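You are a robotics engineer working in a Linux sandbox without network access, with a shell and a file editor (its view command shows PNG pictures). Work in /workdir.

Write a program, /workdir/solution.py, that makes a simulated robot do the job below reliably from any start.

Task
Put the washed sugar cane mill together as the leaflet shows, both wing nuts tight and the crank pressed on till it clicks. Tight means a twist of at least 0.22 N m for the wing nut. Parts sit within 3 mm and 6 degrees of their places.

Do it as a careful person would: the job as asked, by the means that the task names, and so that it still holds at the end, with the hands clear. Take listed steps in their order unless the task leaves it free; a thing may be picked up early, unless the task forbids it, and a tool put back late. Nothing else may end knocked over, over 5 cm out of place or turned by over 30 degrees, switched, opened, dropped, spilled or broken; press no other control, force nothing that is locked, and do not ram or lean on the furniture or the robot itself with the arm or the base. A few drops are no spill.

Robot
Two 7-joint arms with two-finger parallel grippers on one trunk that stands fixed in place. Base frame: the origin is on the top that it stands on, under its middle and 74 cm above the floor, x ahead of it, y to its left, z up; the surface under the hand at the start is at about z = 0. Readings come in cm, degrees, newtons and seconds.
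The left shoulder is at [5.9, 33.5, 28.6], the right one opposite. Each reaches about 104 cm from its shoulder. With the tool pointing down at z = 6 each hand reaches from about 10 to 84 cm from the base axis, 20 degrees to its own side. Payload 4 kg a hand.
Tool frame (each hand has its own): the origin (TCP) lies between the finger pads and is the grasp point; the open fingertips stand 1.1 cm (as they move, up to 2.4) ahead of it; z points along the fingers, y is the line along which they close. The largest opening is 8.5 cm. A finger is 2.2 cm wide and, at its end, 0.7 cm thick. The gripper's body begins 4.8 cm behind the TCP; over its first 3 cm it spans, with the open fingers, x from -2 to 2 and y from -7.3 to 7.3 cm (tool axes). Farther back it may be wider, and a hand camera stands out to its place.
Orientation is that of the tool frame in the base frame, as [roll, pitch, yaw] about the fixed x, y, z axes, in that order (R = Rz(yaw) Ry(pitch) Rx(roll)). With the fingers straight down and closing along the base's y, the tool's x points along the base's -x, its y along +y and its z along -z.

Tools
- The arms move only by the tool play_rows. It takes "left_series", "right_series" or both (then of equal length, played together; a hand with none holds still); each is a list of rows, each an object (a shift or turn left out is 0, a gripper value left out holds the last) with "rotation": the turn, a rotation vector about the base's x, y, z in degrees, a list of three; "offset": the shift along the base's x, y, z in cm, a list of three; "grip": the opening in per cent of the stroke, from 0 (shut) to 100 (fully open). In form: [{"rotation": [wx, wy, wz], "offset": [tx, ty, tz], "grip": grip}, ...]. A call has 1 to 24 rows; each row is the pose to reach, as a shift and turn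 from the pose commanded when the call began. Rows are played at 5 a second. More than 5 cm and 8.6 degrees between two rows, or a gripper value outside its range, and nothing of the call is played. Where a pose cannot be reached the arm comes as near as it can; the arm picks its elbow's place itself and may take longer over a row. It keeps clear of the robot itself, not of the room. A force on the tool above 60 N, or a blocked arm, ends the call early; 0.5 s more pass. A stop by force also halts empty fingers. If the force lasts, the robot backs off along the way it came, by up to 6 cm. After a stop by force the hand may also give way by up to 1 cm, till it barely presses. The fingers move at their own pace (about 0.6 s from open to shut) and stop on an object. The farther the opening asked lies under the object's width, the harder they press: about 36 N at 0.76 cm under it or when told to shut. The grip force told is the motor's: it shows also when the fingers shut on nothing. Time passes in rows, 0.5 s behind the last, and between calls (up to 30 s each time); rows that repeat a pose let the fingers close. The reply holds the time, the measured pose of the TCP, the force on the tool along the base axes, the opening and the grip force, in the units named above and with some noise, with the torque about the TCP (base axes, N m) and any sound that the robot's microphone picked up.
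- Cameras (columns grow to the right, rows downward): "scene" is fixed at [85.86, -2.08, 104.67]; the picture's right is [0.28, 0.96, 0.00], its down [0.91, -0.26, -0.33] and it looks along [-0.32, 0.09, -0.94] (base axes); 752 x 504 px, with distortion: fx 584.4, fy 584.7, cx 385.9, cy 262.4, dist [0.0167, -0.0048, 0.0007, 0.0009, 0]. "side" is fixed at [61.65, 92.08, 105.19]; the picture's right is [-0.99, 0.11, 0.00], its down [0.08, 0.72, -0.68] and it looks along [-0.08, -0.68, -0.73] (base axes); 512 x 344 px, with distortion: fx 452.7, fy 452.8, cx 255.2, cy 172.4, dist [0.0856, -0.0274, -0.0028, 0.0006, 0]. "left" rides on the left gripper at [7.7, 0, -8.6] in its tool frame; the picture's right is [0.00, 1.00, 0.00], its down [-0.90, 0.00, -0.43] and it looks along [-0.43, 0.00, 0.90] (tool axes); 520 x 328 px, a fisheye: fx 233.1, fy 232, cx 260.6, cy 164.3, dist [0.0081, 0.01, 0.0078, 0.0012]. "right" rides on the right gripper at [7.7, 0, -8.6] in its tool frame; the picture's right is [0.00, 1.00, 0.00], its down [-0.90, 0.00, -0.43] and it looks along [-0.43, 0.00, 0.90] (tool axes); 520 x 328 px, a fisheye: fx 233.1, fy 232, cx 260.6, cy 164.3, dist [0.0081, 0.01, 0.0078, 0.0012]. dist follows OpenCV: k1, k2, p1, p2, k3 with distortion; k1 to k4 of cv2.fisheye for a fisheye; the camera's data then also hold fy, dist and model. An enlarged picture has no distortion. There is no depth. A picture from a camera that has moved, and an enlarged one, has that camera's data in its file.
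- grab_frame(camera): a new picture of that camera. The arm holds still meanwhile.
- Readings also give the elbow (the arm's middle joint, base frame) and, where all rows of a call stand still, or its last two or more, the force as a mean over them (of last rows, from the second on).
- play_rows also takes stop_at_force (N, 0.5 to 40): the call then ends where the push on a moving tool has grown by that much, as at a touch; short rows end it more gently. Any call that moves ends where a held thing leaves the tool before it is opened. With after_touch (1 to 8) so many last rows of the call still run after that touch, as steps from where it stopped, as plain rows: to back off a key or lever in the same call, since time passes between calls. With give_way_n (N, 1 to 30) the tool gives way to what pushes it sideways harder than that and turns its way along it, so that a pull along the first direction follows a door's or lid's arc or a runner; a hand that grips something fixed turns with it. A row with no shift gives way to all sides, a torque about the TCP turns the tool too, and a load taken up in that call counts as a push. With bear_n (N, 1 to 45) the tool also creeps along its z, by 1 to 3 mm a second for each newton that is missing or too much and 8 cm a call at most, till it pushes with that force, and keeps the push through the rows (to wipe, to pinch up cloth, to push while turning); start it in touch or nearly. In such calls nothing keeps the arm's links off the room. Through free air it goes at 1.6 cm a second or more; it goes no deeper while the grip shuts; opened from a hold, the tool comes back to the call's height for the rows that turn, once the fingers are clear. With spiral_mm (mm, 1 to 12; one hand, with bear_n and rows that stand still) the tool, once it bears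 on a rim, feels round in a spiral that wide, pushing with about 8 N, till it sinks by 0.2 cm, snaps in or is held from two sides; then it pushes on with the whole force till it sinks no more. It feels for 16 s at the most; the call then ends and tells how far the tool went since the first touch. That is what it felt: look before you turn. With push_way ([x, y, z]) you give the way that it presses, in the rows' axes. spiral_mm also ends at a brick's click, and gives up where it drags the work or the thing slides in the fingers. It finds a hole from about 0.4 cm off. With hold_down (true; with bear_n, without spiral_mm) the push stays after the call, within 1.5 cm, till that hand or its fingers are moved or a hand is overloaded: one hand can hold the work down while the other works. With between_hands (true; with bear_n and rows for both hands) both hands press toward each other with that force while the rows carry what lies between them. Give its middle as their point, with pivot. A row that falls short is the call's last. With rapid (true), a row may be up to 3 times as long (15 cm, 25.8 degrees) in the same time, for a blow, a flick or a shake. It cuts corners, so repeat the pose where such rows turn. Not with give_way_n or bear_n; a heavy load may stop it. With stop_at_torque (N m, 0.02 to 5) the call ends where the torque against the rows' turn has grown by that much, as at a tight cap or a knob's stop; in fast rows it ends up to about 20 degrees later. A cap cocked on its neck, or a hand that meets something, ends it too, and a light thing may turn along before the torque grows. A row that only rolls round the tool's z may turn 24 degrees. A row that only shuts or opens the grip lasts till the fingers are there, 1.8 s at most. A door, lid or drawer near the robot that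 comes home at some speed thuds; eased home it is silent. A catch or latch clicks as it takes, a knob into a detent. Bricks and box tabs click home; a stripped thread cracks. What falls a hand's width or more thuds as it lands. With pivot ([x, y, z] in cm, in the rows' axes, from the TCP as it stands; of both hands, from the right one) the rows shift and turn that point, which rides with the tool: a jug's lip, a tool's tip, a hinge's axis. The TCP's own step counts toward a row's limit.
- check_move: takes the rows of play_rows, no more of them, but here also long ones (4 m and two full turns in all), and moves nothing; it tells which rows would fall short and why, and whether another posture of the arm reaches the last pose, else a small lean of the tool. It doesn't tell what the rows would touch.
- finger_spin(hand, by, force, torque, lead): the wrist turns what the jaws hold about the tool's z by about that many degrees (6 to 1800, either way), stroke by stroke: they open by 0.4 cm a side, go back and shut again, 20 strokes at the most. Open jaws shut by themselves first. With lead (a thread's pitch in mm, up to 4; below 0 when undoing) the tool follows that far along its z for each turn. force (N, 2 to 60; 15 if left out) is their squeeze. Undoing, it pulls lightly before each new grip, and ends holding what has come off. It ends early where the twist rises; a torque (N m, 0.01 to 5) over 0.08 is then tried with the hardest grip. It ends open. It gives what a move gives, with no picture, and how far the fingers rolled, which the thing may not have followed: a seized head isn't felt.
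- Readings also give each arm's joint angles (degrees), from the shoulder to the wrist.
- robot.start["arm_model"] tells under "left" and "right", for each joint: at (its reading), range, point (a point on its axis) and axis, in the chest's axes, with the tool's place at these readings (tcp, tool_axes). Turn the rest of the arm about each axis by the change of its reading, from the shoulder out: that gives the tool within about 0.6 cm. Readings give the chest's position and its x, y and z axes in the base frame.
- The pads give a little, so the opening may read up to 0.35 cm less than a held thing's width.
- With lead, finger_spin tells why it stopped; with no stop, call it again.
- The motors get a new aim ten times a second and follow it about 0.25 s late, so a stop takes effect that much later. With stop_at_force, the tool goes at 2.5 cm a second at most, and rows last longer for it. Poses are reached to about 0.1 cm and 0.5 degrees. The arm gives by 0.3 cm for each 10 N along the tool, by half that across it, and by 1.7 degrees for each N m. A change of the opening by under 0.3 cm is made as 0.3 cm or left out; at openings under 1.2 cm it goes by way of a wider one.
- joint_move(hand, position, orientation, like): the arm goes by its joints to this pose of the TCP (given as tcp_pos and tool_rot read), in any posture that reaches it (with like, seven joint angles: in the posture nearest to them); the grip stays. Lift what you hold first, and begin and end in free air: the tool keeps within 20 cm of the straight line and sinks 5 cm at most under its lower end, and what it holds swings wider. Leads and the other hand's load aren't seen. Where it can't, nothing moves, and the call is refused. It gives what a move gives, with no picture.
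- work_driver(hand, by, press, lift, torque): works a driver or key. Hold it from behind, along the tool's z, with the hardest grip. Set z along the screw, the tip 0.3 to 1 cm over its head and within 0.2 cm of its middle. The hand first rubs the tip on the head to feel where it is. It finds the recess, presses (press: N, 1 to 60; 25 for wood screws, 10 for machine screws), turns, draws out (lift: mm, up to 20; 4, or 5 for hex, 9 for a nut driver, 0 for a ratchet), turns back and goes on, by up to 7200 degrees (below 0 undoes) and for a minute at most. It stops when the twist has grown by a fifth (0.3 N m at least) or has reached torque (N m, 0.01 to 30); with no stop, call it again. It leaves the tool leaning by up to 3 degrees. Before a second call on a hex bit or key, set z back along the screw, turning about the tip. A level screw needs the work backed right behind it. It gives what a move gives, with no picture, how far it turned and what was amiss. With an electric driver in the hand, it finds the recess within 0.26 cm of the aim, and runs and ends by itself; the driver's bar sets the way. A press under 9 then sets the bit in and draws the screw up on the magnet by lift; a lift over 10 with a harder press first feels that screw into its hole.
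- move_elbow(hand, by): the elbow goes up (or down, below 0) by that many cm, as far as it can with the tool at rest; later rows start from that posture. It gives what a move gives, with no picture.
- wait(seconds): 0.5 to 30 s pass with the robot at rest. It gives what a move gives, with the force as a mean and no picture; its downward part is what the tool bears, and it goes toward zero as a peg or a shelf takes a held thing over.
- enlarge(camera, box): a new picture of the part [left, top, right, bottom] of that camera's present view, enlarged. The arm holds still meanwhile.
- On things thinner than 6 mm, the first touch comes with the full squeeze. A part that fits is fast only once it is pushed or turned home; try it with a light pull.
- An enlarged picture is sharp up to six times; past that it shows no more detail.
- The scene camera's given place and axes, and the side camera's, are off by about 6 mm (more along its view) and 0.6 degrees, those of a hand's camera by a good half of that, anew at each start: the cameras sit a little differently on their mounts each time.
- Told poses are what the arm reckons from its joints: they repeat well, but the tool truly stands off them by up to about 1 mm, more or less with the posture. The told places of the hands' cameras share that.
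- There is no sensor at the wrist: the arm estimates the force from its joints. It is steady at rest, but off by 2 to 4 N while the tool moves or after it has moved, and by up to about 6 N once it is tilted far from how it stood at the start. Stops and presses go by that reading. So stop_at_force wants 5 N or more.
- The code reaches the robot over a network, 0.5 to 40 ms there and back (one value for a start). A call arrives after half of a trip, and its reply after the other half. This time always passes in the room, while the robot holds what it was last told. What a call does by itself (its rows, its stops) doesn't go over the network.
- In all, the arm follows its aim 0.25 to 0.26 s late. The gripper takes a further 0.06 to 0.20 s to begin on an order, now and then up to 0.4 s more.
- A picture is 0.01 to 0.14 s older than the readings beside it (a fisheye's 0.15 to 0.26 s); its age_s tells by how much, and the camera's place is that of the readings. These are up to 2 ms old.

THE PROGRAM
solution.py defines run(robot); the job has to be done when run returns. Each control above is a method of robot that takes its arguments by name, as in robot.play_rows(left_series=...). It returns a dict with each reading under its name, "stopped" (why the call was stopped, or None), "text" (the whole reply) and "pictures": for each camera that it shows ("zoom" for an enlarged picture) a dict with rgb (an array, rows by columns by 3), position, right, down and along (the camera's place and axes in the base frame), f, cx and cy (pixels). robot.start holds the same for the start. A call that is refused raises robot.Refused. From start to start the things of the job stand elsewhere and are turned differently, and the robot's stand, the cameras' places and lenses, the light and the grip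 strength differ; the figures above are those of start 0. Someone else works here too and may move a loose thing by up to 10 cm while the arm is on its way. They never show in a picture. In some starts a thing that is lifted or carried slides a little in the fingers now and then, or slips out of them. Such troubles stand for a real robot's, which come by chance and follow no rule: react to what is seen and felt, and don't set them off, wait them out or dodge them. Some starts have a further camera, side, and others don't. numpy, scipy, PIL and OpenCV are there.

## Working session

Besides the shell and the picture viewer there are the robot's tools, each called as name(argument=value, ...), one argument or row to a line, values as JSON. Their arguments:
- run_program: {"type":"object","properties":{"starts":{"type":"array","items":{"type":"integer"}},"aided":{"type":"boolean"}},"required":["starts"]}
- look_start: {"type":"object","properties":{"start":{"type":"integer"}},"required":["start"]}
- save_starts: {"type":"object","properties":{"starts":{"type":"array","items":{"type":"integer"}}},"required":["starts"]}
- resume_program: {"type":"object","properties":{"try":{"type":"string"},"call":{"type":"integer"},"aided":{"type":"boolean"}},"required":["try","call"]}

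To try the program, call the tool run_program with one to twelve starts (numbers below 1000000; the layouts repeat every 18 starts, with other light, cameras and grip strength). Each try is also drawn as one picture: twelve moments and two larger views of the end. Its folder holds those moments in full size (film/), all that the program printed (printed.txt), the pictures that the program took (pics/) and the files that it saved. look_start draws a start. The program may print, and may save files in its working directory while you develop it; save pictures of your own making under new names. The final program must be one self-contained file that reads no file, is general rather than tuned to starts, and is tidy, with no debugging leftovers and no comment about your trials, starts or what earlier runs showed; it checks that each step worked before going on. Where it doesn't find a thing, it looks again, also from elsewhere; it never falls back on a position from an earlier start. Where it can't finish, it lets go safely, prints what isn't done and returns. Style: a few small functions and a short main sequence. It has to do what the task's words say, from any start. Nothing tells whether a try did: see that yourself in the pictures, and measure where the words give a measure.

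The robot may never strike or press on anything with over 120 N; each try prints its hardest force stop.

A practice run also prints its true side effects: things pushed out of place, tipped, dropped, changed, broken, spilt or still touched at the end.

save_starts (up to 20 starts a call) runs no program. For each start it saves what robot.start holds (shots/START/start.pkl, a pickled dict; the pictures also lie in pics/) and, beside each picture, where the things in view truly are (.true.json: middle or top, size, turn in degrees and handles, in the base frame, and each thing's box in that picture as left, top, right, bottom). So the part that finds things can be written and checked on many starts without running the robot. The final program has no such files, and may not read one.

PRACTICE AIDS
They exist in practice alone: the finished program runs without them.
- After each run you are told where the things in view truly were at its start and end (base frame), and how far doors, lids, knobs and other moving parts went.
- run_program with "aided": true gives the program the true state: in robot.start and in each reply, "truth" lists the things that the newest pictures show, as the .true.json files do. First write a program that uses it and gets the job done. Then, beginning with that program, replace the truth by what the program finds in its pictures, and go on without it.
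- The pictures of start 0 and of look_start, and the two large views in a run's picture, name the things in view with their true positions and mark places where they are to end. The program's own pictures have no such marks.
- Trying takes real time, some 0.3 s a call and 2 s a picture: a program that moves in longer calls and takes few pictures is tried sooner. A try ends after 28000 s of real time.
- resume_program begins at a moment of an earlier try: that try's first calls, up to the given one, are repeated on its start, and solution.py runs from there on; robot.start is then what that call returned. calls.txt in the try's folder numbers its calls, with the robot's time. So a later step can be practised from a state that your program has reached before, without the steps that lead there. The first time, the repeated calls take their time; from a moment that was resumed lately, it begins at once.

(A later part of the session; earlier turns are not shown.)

```bash
cd /workdir; wc -l src/*.py; cat build.py; cat sum.sh lg.sh
```

```text
  228 src/a_geometry.py
  210 src/b_shapes.py
  268 src/c_vision.py
  157 src/d_arm.py
  321 src/e_bench.py
  211 src/f_plans.py
  203 src/g_handling.py
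  243 src/h_steps.py
   58 src/i_main.py
 1899 total
"""build.py final | build.py dev MAIN.py [checkpoint.pkl]"""
import glob,sys,base64,zlib
src='\n\n'.join(open(f).read().rstrip('\n')+'\n' for f in sorted(glob.glob('/workdir/src/[a-z]_*.py')))
if sys.argv[1]=='dev':
    src+=open('/workdir/dev_tail.py').read()+open('/workdir/dev_watch.py').read()
    src+='\nBLOB = %r\n'%(base64.b64encode(zlib.compress(open(sys.argv[3],'rb').read())) if len(sys.argv)>3 else None)
    src+=open(sys.argv[2]).read()
    src+='''
def run(robot):
    robot = DEV['robot'] = Proxy(robot)
    bench = restore(robot, BLOB) if BLOB else Bench(robot)
    DEV['bench'] = bench
    try: dev_main(bench)
    except Exception as e: traceback.print_exc(file=_LOG); print(repr(e)); 'last' in DEV and say(show_last('crash'))
    checkpoint(DEV['bench'], 'end'); say('cpu', time.process_time())
'''
open('/workdir/solution.py','w').write(src); compile(src,'solution.py','exec'); print(len(src.split('\n')),'lines')
#!/bin/bash
for d in runs/$1_start*; do echo "== ${d#runs/} $(tail -1 $d/calls.txt | cut -d' ' -f1-3) elbow>15: $(grep -c ELBOW $d/log.txt) max $(grep ELBOW $d/log.txt | awk '{print $5}' | sort -n | tail -1)"; grep "PRINT\|Traceback\|Error\|REFUSED\|leant" $d/log.txt | sed 's/, /,/g; s/PRINT //; s/ [0-9]*s\]/]/' | cut -c1-${2:-110} | head -${3:-14}; done
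#!/bin/bash
grep -v "final \[\|^ *[~^]*$" runs/$1*/log.txt | sed 's/, /,/g' | cut -c1-${2:-220}
```

```bash
cd /workdir; cat src/e_bench.py
```

```text
# ---------------------------------------------------------------- what stands where, and getting about

DOWN = axes((0, 0, 0), -Y, -Z)
CUBE = box(SIDES, SIDES, SIDES)
NOWHERE = shift(z=-1000)
# The leans of a hand at which its camera looks down, the best first.
FROM_ABOVE, ASLANT = (25, 10, -5, 40, -20, 55), (-10, -25, 55, 5, 25, 40)


class Thing:
    """A thing on the table, or, once it has a seat, a part that sits in the frame."""

    def __init__(self, kind, pose):
        self.kind, self.shape, self.pose, self.seat = kind, kind.shape, pose, None

    @property
    def middle(self):
        return self.kind.middle(self.pose)

    @property
    def corners(self):
        return apply(self.pose, self.shape.corners)


class Bench:
    """The robot's arms and what it knows of the table. Misses are the tool's poses at which a grip has failed."""

    def __init__(self, robot):
        self.robot, self.things, self.frame, self.table = robot, [], None, None
        readings = dict(robot.start)
        self.left, self.right = self.arms = [Arm(robot, side, readings) for side in ('left', 'right')]
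        self.scene_mount, self.misses, self.frame_moved = np.eye(4), [], False
        self.fixtures = [(MAST, np.eye(4))] + [(COLUMN, shift(*arm.shoulder[:2])) for arm in self.arms]

    def all_of(self, *kinds):
        return [thing for thing in self.things if thing.kind in kinds]

    def placed(self, *but):
        """The things that no hand holds, as a list of (shape, pose)."""
        but = (*but, *(arm.held for arm in self.arms))
        return [(thing.shape, thing.pose) for thing in self.things if thing not in but]

    def set_frame(self, pose):
        self.frame.pose = pose
        for thing in self.things:
            thing.pose = thing.pose if thing.seat is None else pose @ thing.seat

    def other(self, arm):
        return self.right if arm is self.left else self.left

    def nearest_first(self, point):
        return sorted(self.arms, key=lambda arm: np.linalg.norm(point - arm.shoulder))

    def from_edge(self, point):
        """How far inside the table's outline a point lies."""
        return cv2.pointPolygonTest(self.table, (float(point[0]), float(point[1])), True)

    def level(self, point):
        """The height of the table or board under a point."""
        return max([0.0] + [BOARD_TOP for board in self.all_of(*BOARDS)
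                            if board.shape.distance(apply(inv(board.pose), [[*point[:2], BOARD_TOP / 2]]))[0] < 0])

    def over_mill(self, point):
        return (np.abs(apply(inv(self.frame.pose), point)[:2]) < FRAME.shape.high[:2]).all()

    def room(self, arm, pose, width, enough, *but):
        """How far the arm at this pose keeps from everything, but no more than enough."""
        body, other = arm.body(pose, width), self.other(arm)
        spare = clearance(body, other.body(other.pose, other.width), enough + 3) - 3
        return min(spare, clearance(body[1:], self.fixtures, enough),
                   clearance(body, self.placed(*but), enough), *(lowest(*piece) for piece in body))


def around(points, margin):
    return (points[:, None] + margin * CUBE).reshape(-1, 3)


def raised(pose, height):
    return shift(z=max(0.0, height - pose[2, 3])) @ pose


def waypoints(arm, start, goal):
    """Poses that a way from start to goal may pass: some over both ends and some strewn over the table."""
    poses = [shift(z=rise) @ end for end in (start, goal) for rise in (4, 10, 18, 28)]
    poses += [end @ shift(z=-15) for end in (start, goal)]
    poses += [arm.links(arm.posture(shift(z=4) @ end) - np.eye(6)[1] * back + np.eye(6)[4] * back * keep)[2]
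              for end in (start, goal) for back in (10, 22, 35) for keep in (0, 1)]
    poses += [arm.links(posture)[2] for posture in np.random.default_rng(0).uniform(LOWEST, HIGHEST, (1500, 6))]
    return [pose for pose in poses if arm.slack(pose) > 1 and pose[2, 2] < 0.05 and 12 < pose[0, 3] and pose[2, 3] < 55
            and abs(pose[1, 3]) < 68]


def route(bench, arm, goal, berth):
    """The corners of a short way to the goal that, but for its ends, gives everything this berth; None if there is none."""
    start = arm.pose
    poses = [start, goal, *waypoints(arm, start, goal)]
    postures = np.array([arm.posture(pose) for pose in poses]) * [1, 1, 0.7, 0.5, 0.5, 0.2]
    lengths = np.linalg.norm(postures[:, None] - postures, axis=2) + 3
    rooms = [min(bench.room(arm, end, arm.width, 1.5) - 0.4, 0.8) for end in (start, goal)]

    @functools.lru_cache(None)
    def free(a, b):
        for pose in arm.sweep(poses[a], poses[b], 2, 8):
            margin = min(berth, *(room + 0.12 * gap(pose, end)[0] for room, end in zip(rooms, (start, goal))))
            if bench.room(arm, pose, arm.width, max(margin, 0) + 0.1) < margin:
                return False
        return True

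    for _ in range(400):
        previous, path = dijkstra(lengths, indices=1, return_predecessors=True)[1], [0]
        while path[-1] > 1 or len(path) == 1:
            path.append(previous[path[-1]])
        if path[-1] < 0:
            return None
        blocked = next((pair for pair in zip(path, path[1:]) if not free(*pair)), None)
        if blocked is None:
            return [poses[k] for k in path]
        lengths[blocked] = lengths[blocked[::-1]] = np.inf
    return None


def travel(bench, arm, goal):
    """Takes the hand through free air to the goal."""
    corners = arm.slack(goal) > 0 and (route(bench, arm, goal, 2.5) or route(bench, arm, goal, 1.2))
    if not corners:
        raise Trouble(f'the {arm.side} arm has no free way')
    step, angle = (3.5, 7.0) if arm.held else (6.0, 12.0)
    arm.follow([pose for a, b in zip(corners, corners[1:]) for pose in (*arm.sweep(a, b, step, angle), b)], not arm.held)
    arm.follow([goal], not arm.held)


def go(bench, arm, goal):
    """Like travel, after the other arm has made way."""
    park(bench, bench.other(arm))
    travel(bench, arm, goal)


def parking(arm):
    return shift(22, arm.outward * 62, 38) @ turn(Z * arm.outward * 60) @ DOWN


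def park(bench, arm):
    if gap(arm.pose, parking(arm))[0] > 2:
        travel(bench, arm, parking(arm))


# ---------------------------------------------------------------- finding the things

def scene_picture(bench):
    """A sharp picture of the whole table."""
    height, width = bench.robot.start['pictures']['scene']['rgb'].shape[:2]
    boxes = [[max(0, i * width / 3 - 4), max(0, j * height / 3 - 3),
              min(width, (i + 1) * width / 3 + 4), min(height, (j + 1) * height / 3 + 3)]
             for i in range(3) for j in range(3)]
    tiles = [bench.robot.enlarge(camera='scene', box=part)['pictures']['zoom'] for part in boxes]
    return Picture(mosaic(tiles), bench.scene_mount, bench.fixtures)


def sighting(bench, pictures, kind, spots, cell, *but):
    """(merit, share of edges confirmed, pose) of what looks most like this kind near the spots.

    The first picture is searched. With a second one from elsewhere, the thing may also lean.
    """
    picture, found = pictures[0], [(0, 0, NOWHERE)]
    others = [(thing.shape, thing.pose) for thing in bench.things
              if thing not in but and (thing.kind not in BOARDS or kind in BOARDS)]
    leaflet = [(thing.shape, thing.pose) for thing in bench.all_of(LEAFLET)]
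    hidden = picture.covered(others + picture.screens, 4) | picture.covered(leaflet, 2.5 / picture.grain(spots[0]))
    ground = picture.on_level(np.mgrid[:picture.size[0]:8, :picture.size[1]:8].T, 0.0)
    beyond = np.array([[bench.from_edge(point) < 2 for point in row] for row in ground], np.uint8)
    hidden |= cv2.resize(beyond, picture.size, interpolation=cv2.INTER_NEAREST) > 0
    clues = Clues(picture, kind, np.mean(spots, 0), cell, hidden)
    tries = [(at_rest, pose) for pose in clues.search(spots, kind.rests, 6)]
    if len(pictures) > 1:
        tries += [(leaning, pose) for pose in [pose for _, pose in tries[:3]] + clues.search(spots, kind.slants, 12)]
    for settle, pose in tries:
        middle, eye = kind.middle(pose), picture.pose[:3, 3]
        rise = bench.level(middle) * (kind in PARTS)
        pose = shift(*(eye - middle) * rise / (eye - middle)[2]) @ pose
        pose, share = settle(pictures, kind, pose, others, 0.2 + kind.shape.radius / 8)
        merit = 2 * share + clues.likeness(pose, kind.shape.top(pose))[clues.half, clues.half]
        if settle is leaning:
            sunk = -min(lowest(kind.shape, pose), clearance([(kind.shape, pose)], bench.placed(*but), 0.0))
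            merit -= 0.2 + max(sunk - 0.15, 0)
        found.append((merit, share, pose))
    return max(found, key=lambda result: result[0])


def table_spots(bench, step, around=(45, 0), reach=75):
    """Points on the table, step apart, within reach of a place."""
    offsets = np.arange(-(reach // step), reach // step + 1) * step
    spots = [np.array([around[0] + x, around[1] + y, 0.0]) for x in offsets for y in offsets]
    return [spot for spot in spots if bench.from_edge(spot) > -step / 2]


def add_best(bench, picture, kind):
    """Notes the thing of this kind that the picture shows best. Returns the merit of that sighting."""
    merit, _, pose = sighting(bench, [picture], kind, table_spots(bench, 16), 10)
    bench.things.append(Thing(kind, pose))
    return merit


def add_leaflet(bench, pictures):
    """Notes the leaflet: a light card that faces the frame, with the green table before and beside it."""
    card = apply(CARD, [(x, y, 0) for x in np.linspace(-20, 20, 11) for y in (1, 4, 9, 15, 22, 28)])
    around = np.vstack([[(x, -11, 0) for x in np.linspace(-20, 20, 11)],
                        apply(CARD, [(22.5 * side, y, 0) for side in SIDES for y in (1, 3, 5, 8, 11, 14)])])
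    points, weights = np.vstack([card, around]), np.r_[np.ones(len(card)), np.full(len(around), -2.0)]
    spots, best = np.array(table_spots(bench, 1.5, bench.frame.middle / 4, 40)), (-np.inf, None)
    votes = [np.pad((p.colours['light'] - p.colours['green']) * ~p.covered(p.screens), 1) for p in pictures]
    for rotation in (turn(Z * yaw) for yaw in range(0, 360, 3)):
        facing = spots[unit(spots - bench.frame.middle) @ rotation[:3, 1] > 0.3]
        scores = np.zeros(len(facing))
        for picture, vote in zip(pictures, votes):
            pixels = np.clip(picture.project(facing[:, None] + apply(rotation, points)) + 1, 0, picture.size + 1).astype(int)
            scores += vote[pixels[..., 1], pixels[..., 0]] @ weights
        if len(facing) and scores.max() > best[0]:
            best = scores.max(), shift(*facing[scores.argmax()]) @ rotation
    bench.things.append(Thing(LEAFLET, refine(pictures[-1:], LEAFLET.shape, best[1], [1, 1, 0.01, 0.01, 0.01, 3], [], 2.5)[0]))


def viewpoint(bench, arm, target, distance, leans, roll, unlike=()):
    """A free pose of the hand from which its camera looks at the target, or None; an early lean and the wrist
    near that roll are best. Seen from the target, the camera is to stand well off the directions in unlike."""
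    poses = []
    for (rank, lean), yaw in itertools.product(enumerate(leans), range(0, 360, 15)):
        tool = turn(Z * yaw) @ DOWN @ turn(Y * lean)
        pose = shift(*target - apply(tool @ arm.camera, [0, -0.15 * distance, distance])) @ tool
        alike = any(tilt_of(direction, (pose @ arm.camera)[:3, 3] - target) < 22 for direction in unlike)
        if arm.slack(pose) > 6:
            poses.append((35 * rank + abs(arm.posture(pose)[5] - roll) + 300 * alike, pose))
    return next((pose for _, pose in sorted(poses, key=lambda pair: pair[0])
                 if clearance(arm.body(pose, 8.5), bench.placed(), 3) >= 3
                 and clearance(gripper(pose, 8.5), bench.fixtures, 3) >= 3), None)


def view(bench, target, distance, pictures=(), unlike=()):
    """Brings a hand's camera over the target or, away from earlier pictures and unlike, aside. Returns that arm."""
    unlike = [*unlike, *(picture.pose[:3, 3] - target for picture in pictures)]
    for arm in bench.nearest_first(target):
        roll = np.clip(arm.posture(arm.pose)[5], -60, 60)
        pose = viewpoint(bench, arm, target, distance, ASLANT if unlike else FROM_ABOVE, roll, unlike)
        if pose is not None:
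            arm.set_width(8.5)
            go(bench, arm, pose)
            return arm
    raise Trouble('no hand can look there')


def edge_on(kind, pose):
    """The directions from which a standing sieve shows its edge alone, and so hides how high its ends are."""
    standing = kind is SIEVE and abs(pose[2, 1]) < 0.7
    return [(pose @ turn(Y * angle))[:3, 0] for angle in range(0, 360, 10) if standing]


def calibrate(bench, arm):
    """Looks at the frame from several sides to learn how the hand's camera truly sits, and where the frame is."""
    frame, pictures = bench.frame, []
    for roll, leans in ((-110, (25, 5, -10)), (-50, (-25, -10, 5, 25)), (50, (-25, -10, 5, 25)), (110, (25, 5, -10))):
        pose = viewpoint(bench, arm, frame.middle, 27, leans, roll)
        if pose is None:
            raise Trouble(f'the {arm.side} hand cannot look at the frame')
        go(bench, arm, pose)
        pictures.append(arm.look(frame.corners))

    def settle(rough, *play):
        """Play is how far the arm's told pose may be off in each picture."""
        def scene(n):
            errors, pose = np.r_[n, np.zeros(24)][12:36].reshape(4, 6), moved(frame.shape, rough, n[:6])
            return [(p, p.told @ nudge(n[6:12] + error), frame.shape, pose, []) for p, error in zip(small, errors)]

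        numbers, spread = 0.0, [2, 2, 0.01, 0.01, 0.01, 2, 0.4, 0.4, 0.6, 0.4, 0.4, 0.4, *play * 4]
        for scale in (0.05, 0.1, 0.2, 0.4, 1.0):
            small = [picture.shrunk(scale) for picture in pictures]
            numbers, shares = fit(scene, spread, (5, 4, 3, 2), numbers)
        return min(shares), moved(frame.shape, rough, numbers[:6]), nudge(numbers[6:12])

    share, pose, mount = max((settle(shift(*1.5 * way) @ flat(frame.pose)) for way in (0 * X, X, -X, Y, -Y)),
                             key=lambda result: result[0])
    if share < 0.62:
        share, pose, mount = settle(pose, 0.08, 0.08, 0.08, 0.16, 0.16, 0.16)
    if share < 0.5:
        raise Trouble('the frame is not where it seemed to be')
    arm.mount = mount
    bench.set_frame(pose)


def find_frame(bench):
    """Looks for the frame anew, around the place where it was."""
    frame, seated = bench.frame, [thing for thing in bench.things if thing.seat is not None]
    picture = view(bench, frame.middle, 36).look()
    merit, _, pose = sighting(bench, [picture], FRAME, table_spots(bench, 7, frame.middle, 14), 4.5, frame, *seated)
    if merit < 1:
        raise Trouble('the frame is not to be seen')
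    bench.set_frame(pose)
    bench.frame_moved = False


def survey(bench):
    """Gets the cameras to agree and notes everything on the table. Returns the parts that it isn't sure of."""
    for arm in bench.arms:
        arm.slide(raised(arm.pose, 40), 4.5)
        arm.swing_to(parking(arm))
    picture = scene_picture(bench)
    bench.table, bench.things = table_outline(picture), []
    if add_best(bench, picture, FRAME) < 1:
        raise Trouble('the frame is not to be seen')
    bench.frame = bench.things[0]
    go(bench, bench.right, shift(*bench.frame.pose[:2, 3] - (5, 8), 36) @ DOWN @ turn(Y * -6))
    add_leaflet(bench, [picture, bench.right.look()])
    told = bench.frame.middle
    for arm in (bench.right, bench.left):
        calibrate(bench, arm)
    picture.mount = bench.scene_mount = inv(picture.told) @ shift(*(bench.frame.middle - told) * [1, 1, 0]) @ picture.pose
    bench.table = table_outline(picture)
    for kind in BOARDS:
        add_best(bench, picture, kind)
        board = bench.things[-1]
        close = view(bench, board.middle, 32).look()
        board.pose = kind.nearest(at_rest([close], kind, board.pose, bench.placed(board), 1.2)[0], bench.frame.pose)
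    return [bench.things[-1] for kind in PARTS if add_best(bench, picture, kind) < 1.9]
```

```bash
cd /workdir; cat src/h_steps.py src/i_main.py
```

```text
# ---------------------------------------------------------------- fitting the parts

# The places of the parts in the frame's axes, in the leaflet's order; a nut's is where its thread begins.
SEATS = {PAN: [shift(0, PAN_Y, 1.4)], SIEVE: [shift(0, PAN_Y - 3.5, 1.8)], LOWER: [shift(0, AXIS_Y, 6.35)],
         BLOCK: [shift(side * POST_X, AXIS_Y, 8.45) for side in SIDES], DRIVE: [shift(0, AXIS_Y, 10.55)],
         PLATE: [shift(0, AXIS_Y, 13.0)], NUT: [shift(*stud, 14.4) for stud in STUDS],
         CRANK: [shift(7.17, AXIS_Y, 10.55)]}
# The turns at its seat among which a part may be put in.
TURNS = {NUT: [Z * angle for angle in range(0, 180, 10)], CRANK: [X * angle for angle in (90, 105, -45, -30, -60)]}
# The heights over its seat at which a part is lined up anew; it is lowered to the last one.
HEIGHTS = {PAN: (12.5, 1.3, 0), SIEVE: (2.6, 0), LOWER: (8.0, 0), BLOCK: (6.6, 4.2), DRIVE: (3.8, 0), PLATE: (2.7, 0),
           NUT: (1.3, 0), CRANK: (0,)}
NUT_HOME = 13.8
TIGHT = 0.4


def see_frame(bench, arm, picture):
    """Corrects the frame's pose from a picture of the hand's camera."""
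    frame = bench.frame
    screens = bench.placed(frame) + arm.body(arm.pose, arm.width)[4:]
    pose, share = refine([picture], frame.shape, flat(frame.pose), [0.2, 0.2, 0.05, 0.1, 0.1, 0.4], screens, 0.8)
    if share > 0.3:
        bench.set_frame(pose)
    elif len(picture.edges(frame.shape, frame.pose, screens)[0]) > 100:
        bench.frame_moved = True
        raise Trouble('the frame is not where it was')


def come_over(bench, arm, place):
    """Carries the held part over a place in the frame's axes, high enough to clear the mill."""
    tool = bring(arm, bench.frame.pose @ place)
    rise = OVER_MILL - min(lowest(*piece) for piece in arm.body(tool, arm.width))
    while rise > 1 and arm.slack(shift(z=rise) @ tool) < 3:
        rise -= 1
    go(bench, arm, shift(z=max(rise, 1)) @ tool)


def line_up(bench, arm, place):
    """Brings the held part to a place in the frame's axes, by sight of both."""
    thing = arm.held
    for _ in range(3):
        thing.pose = arm.pose @ arm.in_hand
        corners = np.vstack([thing.corners, apply(bench.frame.pose @ shift(z=-2) @ place, thing.shape.corners)])
        picture = arm.look(around(corners, 0.5 + 3 / thing.shape.radius))
        see_frame(bench, arm, picture)
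        see_held(bench, arm, picture)
        goal = bring(arm, bench.frame.pose @ place)
        miss = gap(arm.pose, goal)
        if arm.slack(goal) < 0 or clearance(gripper(goal, arm.width), bench.placed(), 0.1) < 0:
            raise Trouble(f'the {thing.kind.name} has slid too far in the fingers')
        arm.slide(goal, 1.5)
        if miss[0] < 0.15 and miss[1] < 1.0:
            return


def ease_in(arm, goal, way, short):
    """Moves the held part along way to the tool's goal. If it stops too far short twice, it feels for the opening."""
    for feel in (False, False, True):
        if feel:
            arm.play([arm.pose] * 3, bear_n=6, spiral_mm=4, push_way=way.tolist())
        else:
            arm.slide(goal, 0.5, stop_at_force=7)
        if (goal - arm.pose)[:3, 3] @ way < short:
            return
        arm.slide(shift(*way * -0.2) @ arm.pose)
    raise Trouble(f'the {arm.held.kind.name} does not go in')


def seen_in(bench, thing, seats, picture):
    """The seat among these in which the picture shows the part, or None."""
    places = [bench.frame.pose @ seat for seat in seats]
    fits = [refine([picture], thing.shape, place, [0.3, 0.3, 0.8, 3, 3, 3], bench.placed(thing), 1.5) for place in places]
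    (pose, share), seat, place = max(zip(fits, seats, places), key=lambda option: option[0][1])
    return seat if share > 0.45 and np.linalg.norm(thing.kind.middle(pose) - thing.kind.middle(place)) < 0.5 else None


def lower_in(bench, arm, seat):
    """Lowers the held part into its seat and lets go. Tells whether it is then seen to sit there; a sieve needs
    a look from aside for that."""
    thing, heights = arm.held, HEIGHTS[arm.held.kind]
    come_over(bench, arm, shift(z=heights[0]) @ seat)
    for here, there in zip(heights, heights[1:]):
        line_up(bench, arm, shift(z=here) @ seat)
        goal = bring(arm, bench.frame.pose @ shift(z=there - 0.1) @ seat)
        ease_in(arm, goal, -Z, 0.3 if thing.kind is NUT else 0.5)
        if thing.kind is NUT and gap(arm.pose, goal)[0] > 0.35:
            raise Trouble('the wing nut has missed its stud')
    let_go(bench, arm)
    thing.pose = bench.frame.pose @ seat
    if thing.kind is not SIEVE:
        thing.seat = seen_in(bench, thing, [seat], arm.look(around(thing.corners, 1.0)))
    return thing.seat is not None


def hold_mill(bench, arm):
    """Steadies the mill by its top plate, as far from the other arm as it can."""
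    plate = bench.all_of(PLATE)[0]
    options = [(pose, grip) for pose in PLATE.variants(plate.pose) for x in (0, 1, 2)
               for grip in grips((x, 0, 0.4), Y, -Z, 5.6, 0.8, (0, 12, 24, 34, 44))]
    costs = [awkwardness(bench, arm, plate, pose, grip) - 40 * bench.room(arm, pose @ grip.pose, grip.opening, 3, *bench.things)
             for pose, grip in options]
    (pose, grip), cost = options[np.argmin(costs)], min(costs)
    tool = pose @ grip.pose
    if cost == np.inf:
        raise Trouble('no hand can hold the mill')
    arm.set_width(grip.opening)
    travel(bench, arm, tool @ shift(z=-STAND_OFF))
    arm.slide(tool, stop_at_force=7)
    arm.set_width(0)
    arm.hold(plate, grip, inv(grip.pose))
    if not grip.fits(arm.width):
        raise Trouble('the top plate is not between the fingers')


def bear(arm, way, force):
    """Pushes along way with that force. Returns how far the tool went."""
    start = arm.pose
    arm.play([start] * 10, bear_n=force, push_way=way.tolist())
    return (arm.pose - start)[:3, 3] @ way


def press_on(bench, arm, seat):
    """Presses the held crank onto the shaft till it clicks, while the other hand holds the mill."""
    come_over(bench, arm, shift(x=3.4) @ seat)
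    line_up(bench, arm, shift(x=3.4) @ seat)
    hold_mill(bench, bench.other(arm))
    line_up(bench, arm, shift(x=2.7) @ seat)
    inward, arm.heard = -bench.frame.pose[:3, 0], ''
    ease_in(arm, bring(arm, bench.frame.pose @ shift(x=0.25) @ seat), inward, 0.8)
    for force in (30, 42):
        if 'snap' not in arm.heard:
            bear(arm, inward, force)
    bear(arm, inward, 1)
    if 'snap' not in arm.heard and bear(arm, -inward, 10) > 1.5:
        raise Trouble('the crank does not click on')
    arm.held.seat = SEATS[CRANK][0]
    for hand in (arm, bench.other(arm)):
        let_go(bench, hand)


def twist(arm):
    """The torque with which the held thing resists a turn about the tool's z."""
    return -arm.reading('wrist_torque') @ arm.pose[:3, 2]


def is_tight(arm):
    """Turns the nut on by small steps till it resists, then opens the fingers to feel what twist they have borne."""
    start, width = twist(arm), arm.width
    for _ in range(6):
        arm.play([arm.pose @ turn(Z * 3)] * 3)
        if twist(arm) - start > TIGHT + 0.18 or arm.width > width + 0.15:
            break
    loaded = twist(arm)
    arm.play([arm.pose] * 4, 2.0)
    return loaded - twist(arm) > TIGHT


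def tighten(bench, nut):
    """Turns a nut down its stud, half a turn to a grip, till it is tight."""
    grip = GRIPS[NUT][0]
    cost, arm, pose = min(((awkwardness(bench, arm, nut, shift(z=0.6) @ pose, grip), arm, pose)
                           for arm in bench.arms for pose in NUT.variants(nut.pose)), key=lambda option: option[0])
    if cost == np.inf:
        raise Trouble('no hand can turn the wing nut')
    grasp(bench, arm, nut, pose, grip)
    place = nut.seat[:3, 3].copy()
    for _ in range(30):
        angles = np.linspace(0, min(180, 90 - arm.posture(arm.pose)[5]), 24)[1:]
        stopped = angles[0] > 0 and arm.play([arm.pose @ turn(Z * angle) for angle in angles], stop_at_torque=0.4)
        tight = stopped and is_tight(arm)
        place[2] = NUT_HOME if tight else max(place[2] - 0.04, NUT_HOME + 0.1)
        nut.seat = axes(place, (inv(bench.frame.pose) @ arm.pose @ arm.in_hand)[:3, 1], Z)
        if tight:
            let_go(bench, arm)
            seats = [nut.seat @ turn(rotvec) for rotvec in TURNS[NUT]]
            if seen_in(bench, nut, seats, arm.look(around(nut.corners, 1.0))) is None:
                raise Trouble('the wing nut is stuck before it is down')
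            return
        if arm.posture(arm.pose)[5] > 45:
            arm.set_width(4.6)
            arm.play([arm.pose @ turn(Z * -12 * k) for k in range(1, 16)], rapid=True)
            arm.raise_elbow()
            arm.slide(bring(arm, bench.frame.pose @ nut.seat @ turn(Z * 180)))
        arm.set_width(0)
    raise Trouble('the wing nut does not get tight')


def free_seats(bench, kind):
    """The places in the frame's axes that a part of this kind may still take, with all the turns allowed there."""
    taken = [other.seat for other in bench.all_of(kind) if other.seat is not None]
    return [seat @ turn(rotvec) for seat in SEATS[kind] for rotvec in TURNS.get(kind, [UPRIGHT])
            if all(gap(seat, other)[0] > 2 for other in taken)]


def find_on_mill(bench, thing):
    """Looks for a part in its nearest free seat, or askew over it. Returns close pictures of it, or None."""
    seats = free_seats(bench, thing.kind)
    nearest = min(seats, key=lambda seat: gap(bench.frame.pose @ seat, thing.pose)[0])
    place = bench.frame.pose @ nearest
    middle, corners = thing.kind.middle(place), around(apply(place, thing.shape.corners), 2)
    blind = edge_on(thing.kind, place)
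    pictures = [view(bench, middle, 24, [], blind).look(corners)]
    thing.seat = seen_in(bench, thing, [seat for seat in seats if gap(seat, nearest)[0] < 1], pictures[0])
    bench.set_frame(bench.frame.pose)
    if thing.seat is not None:
        return pictures
    pictures.append(view(bench, middle, 24, pictures, blind).look(corners))
    starts = [shift(z=rise) @ place @ moved(thing.shape, np.eye(4), np.r_[0, 0, 0, tilt])
              for rise in (-0.5, 1, 2.5, 4.5) for tilt in (UPRIGHT, X * 25, X * -25, Y * 20, Y * -20)]
    pose, share = max((leaning(pictures, thing.kind, start, bench.placed(thing), 1.0) for start in starts),
                      key=lambda result: result[1])
    thing.pose = pose if share > 0.5 else grounded(thing.shape, thing.pose)
    return pictures if share > 0.5 else None


def fit_part(bench, thing):
    """Carries a part to a free seat, by way of the table where it needs another grip."""
    kind, above = thing.kind, shift(z=HEIGHTS[thing.kind][-1])
    fitters = [arm for arm in bench.arms if kind is not CRANK or arm.outward * bench.frame.pose[1, 0] >= 0]
    for _ in range(8):
        if thing.seat is None:
            fallen = thing.pose is NOWHERE or bench.over_mill(thing.middle)
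            pictures = fallen and find_on_mill(bench, thing) or locate(bench, thing)
        if thing.seat is not None:
            return
        goals = [bench.frame.pose @ above @ seat for seat in free_seats(bench, kind)]
        arm, carry, final = plan(bench, thing, goals, fitters)
        if carry.grip in WING_TIPS:
            stand_up(bench, arm, thing, carry, pictures)
            continue
        end = take(bench, arm, thing, carry, pictures)
        if carry.onward:
            arm, end = hand_over(bench, arm, end, carry.onward), carry.onward.end
        seat = inv(bench.frame.pose @ above) @ end
        if carry.end is NOWHERE or kind is not SIEVE and lowest(thing.shape, arm.taken_from) > ON_TABLE:
            put_aside(bench, arm, elsewhere=True)
        elif not final:
            set_down(bench, arm, end)
        elif kind is CRANK:
            return press_on(bench, arm, seat)
        elif lower_in(bench, arm, seat):
            return
    raise Trouble(f'the {kind.name} does not come to sit in its place')
# ---------------------------------------------------------------- the job

def set_in_order(bench):
    """Lets go of the mill, puts loose parts that the hands hold aside, and finds the frame if it has moved."""
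    loose = [arm for arm in bench.arms if arm.held and arm.held.seat is None]
    for arm in loose:
        arm.call('wait', seconds=0.5)
        if bench.other(arm).held:
            arm.slide(shift(*3 * bench.frame.pose[:3, 0]) @ arm.pose, 0.5)
        lift(bench, arm)
    for arm in bench.arms:
        if arm not in loose:
            let_go(bench, arm)
    for arm in loose:
        put_aside(bench, arm)
    if bench.frame_moved:
        find_frame(bench)


def attempt(bench, tries, step, *arguments):
    """Does a step, setting things in order and trying again when it goes wrong."""
    for _ in range(tries):
        try:
            set_in_order(bench)
            return step(bench, *arguments)
        except Exception as trouble:
            print(f'{step.__name__}: {trouble}')
    raise Trouble(f'{step.__name__} has failed {tries} times')


def withdraw(bench, arm):
    """Takes the hand clear. What it can't put aside, it lowers till it touches and leaves there."""
    try:
        attempt(bench, 2, park, arm)
    except Trouble:
        with contextlib.suppress(Trouble, bench.robot.Refused):
            if arm.held:
                arm.slide(shift(z=-arm.pose[2, 3]) @ arm.pose, 0.5, stop_at_force=6)
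                let_go(bench, arm)
            arm.slide(raised(arm.pose, 30), stop_at_force=10)


def run(robot):
    bench = Bench(robot)
    to_do = [(step, kind, k) for kind, seats in SEATS.items() for k in range(len(seats))
             for step in ((fit_part, tighten) if kind is NUT else (fit_part,))]
    try:
        for doubtful in attempt(bench, 3, survey):
            attempt(bench, 2, locate, doubtful)
        while to_do:
            step, kind, k = to_do[0]
            attempt(bench, 10, step, bench.all_of(kind)[k])
            to_do.pop(0)
        print('The mill is put together: both wing nuts are tight and the crank has clicked on.')
    except Trouble as trouble:
        print(f'Stopped, as {trouble}. Not done:', ', '.join(f'{step.__name__} ({kind.name})' for step, kind, _ in to_do))
    for arm in bench.arms:
        withdraw(bench, arm)
```

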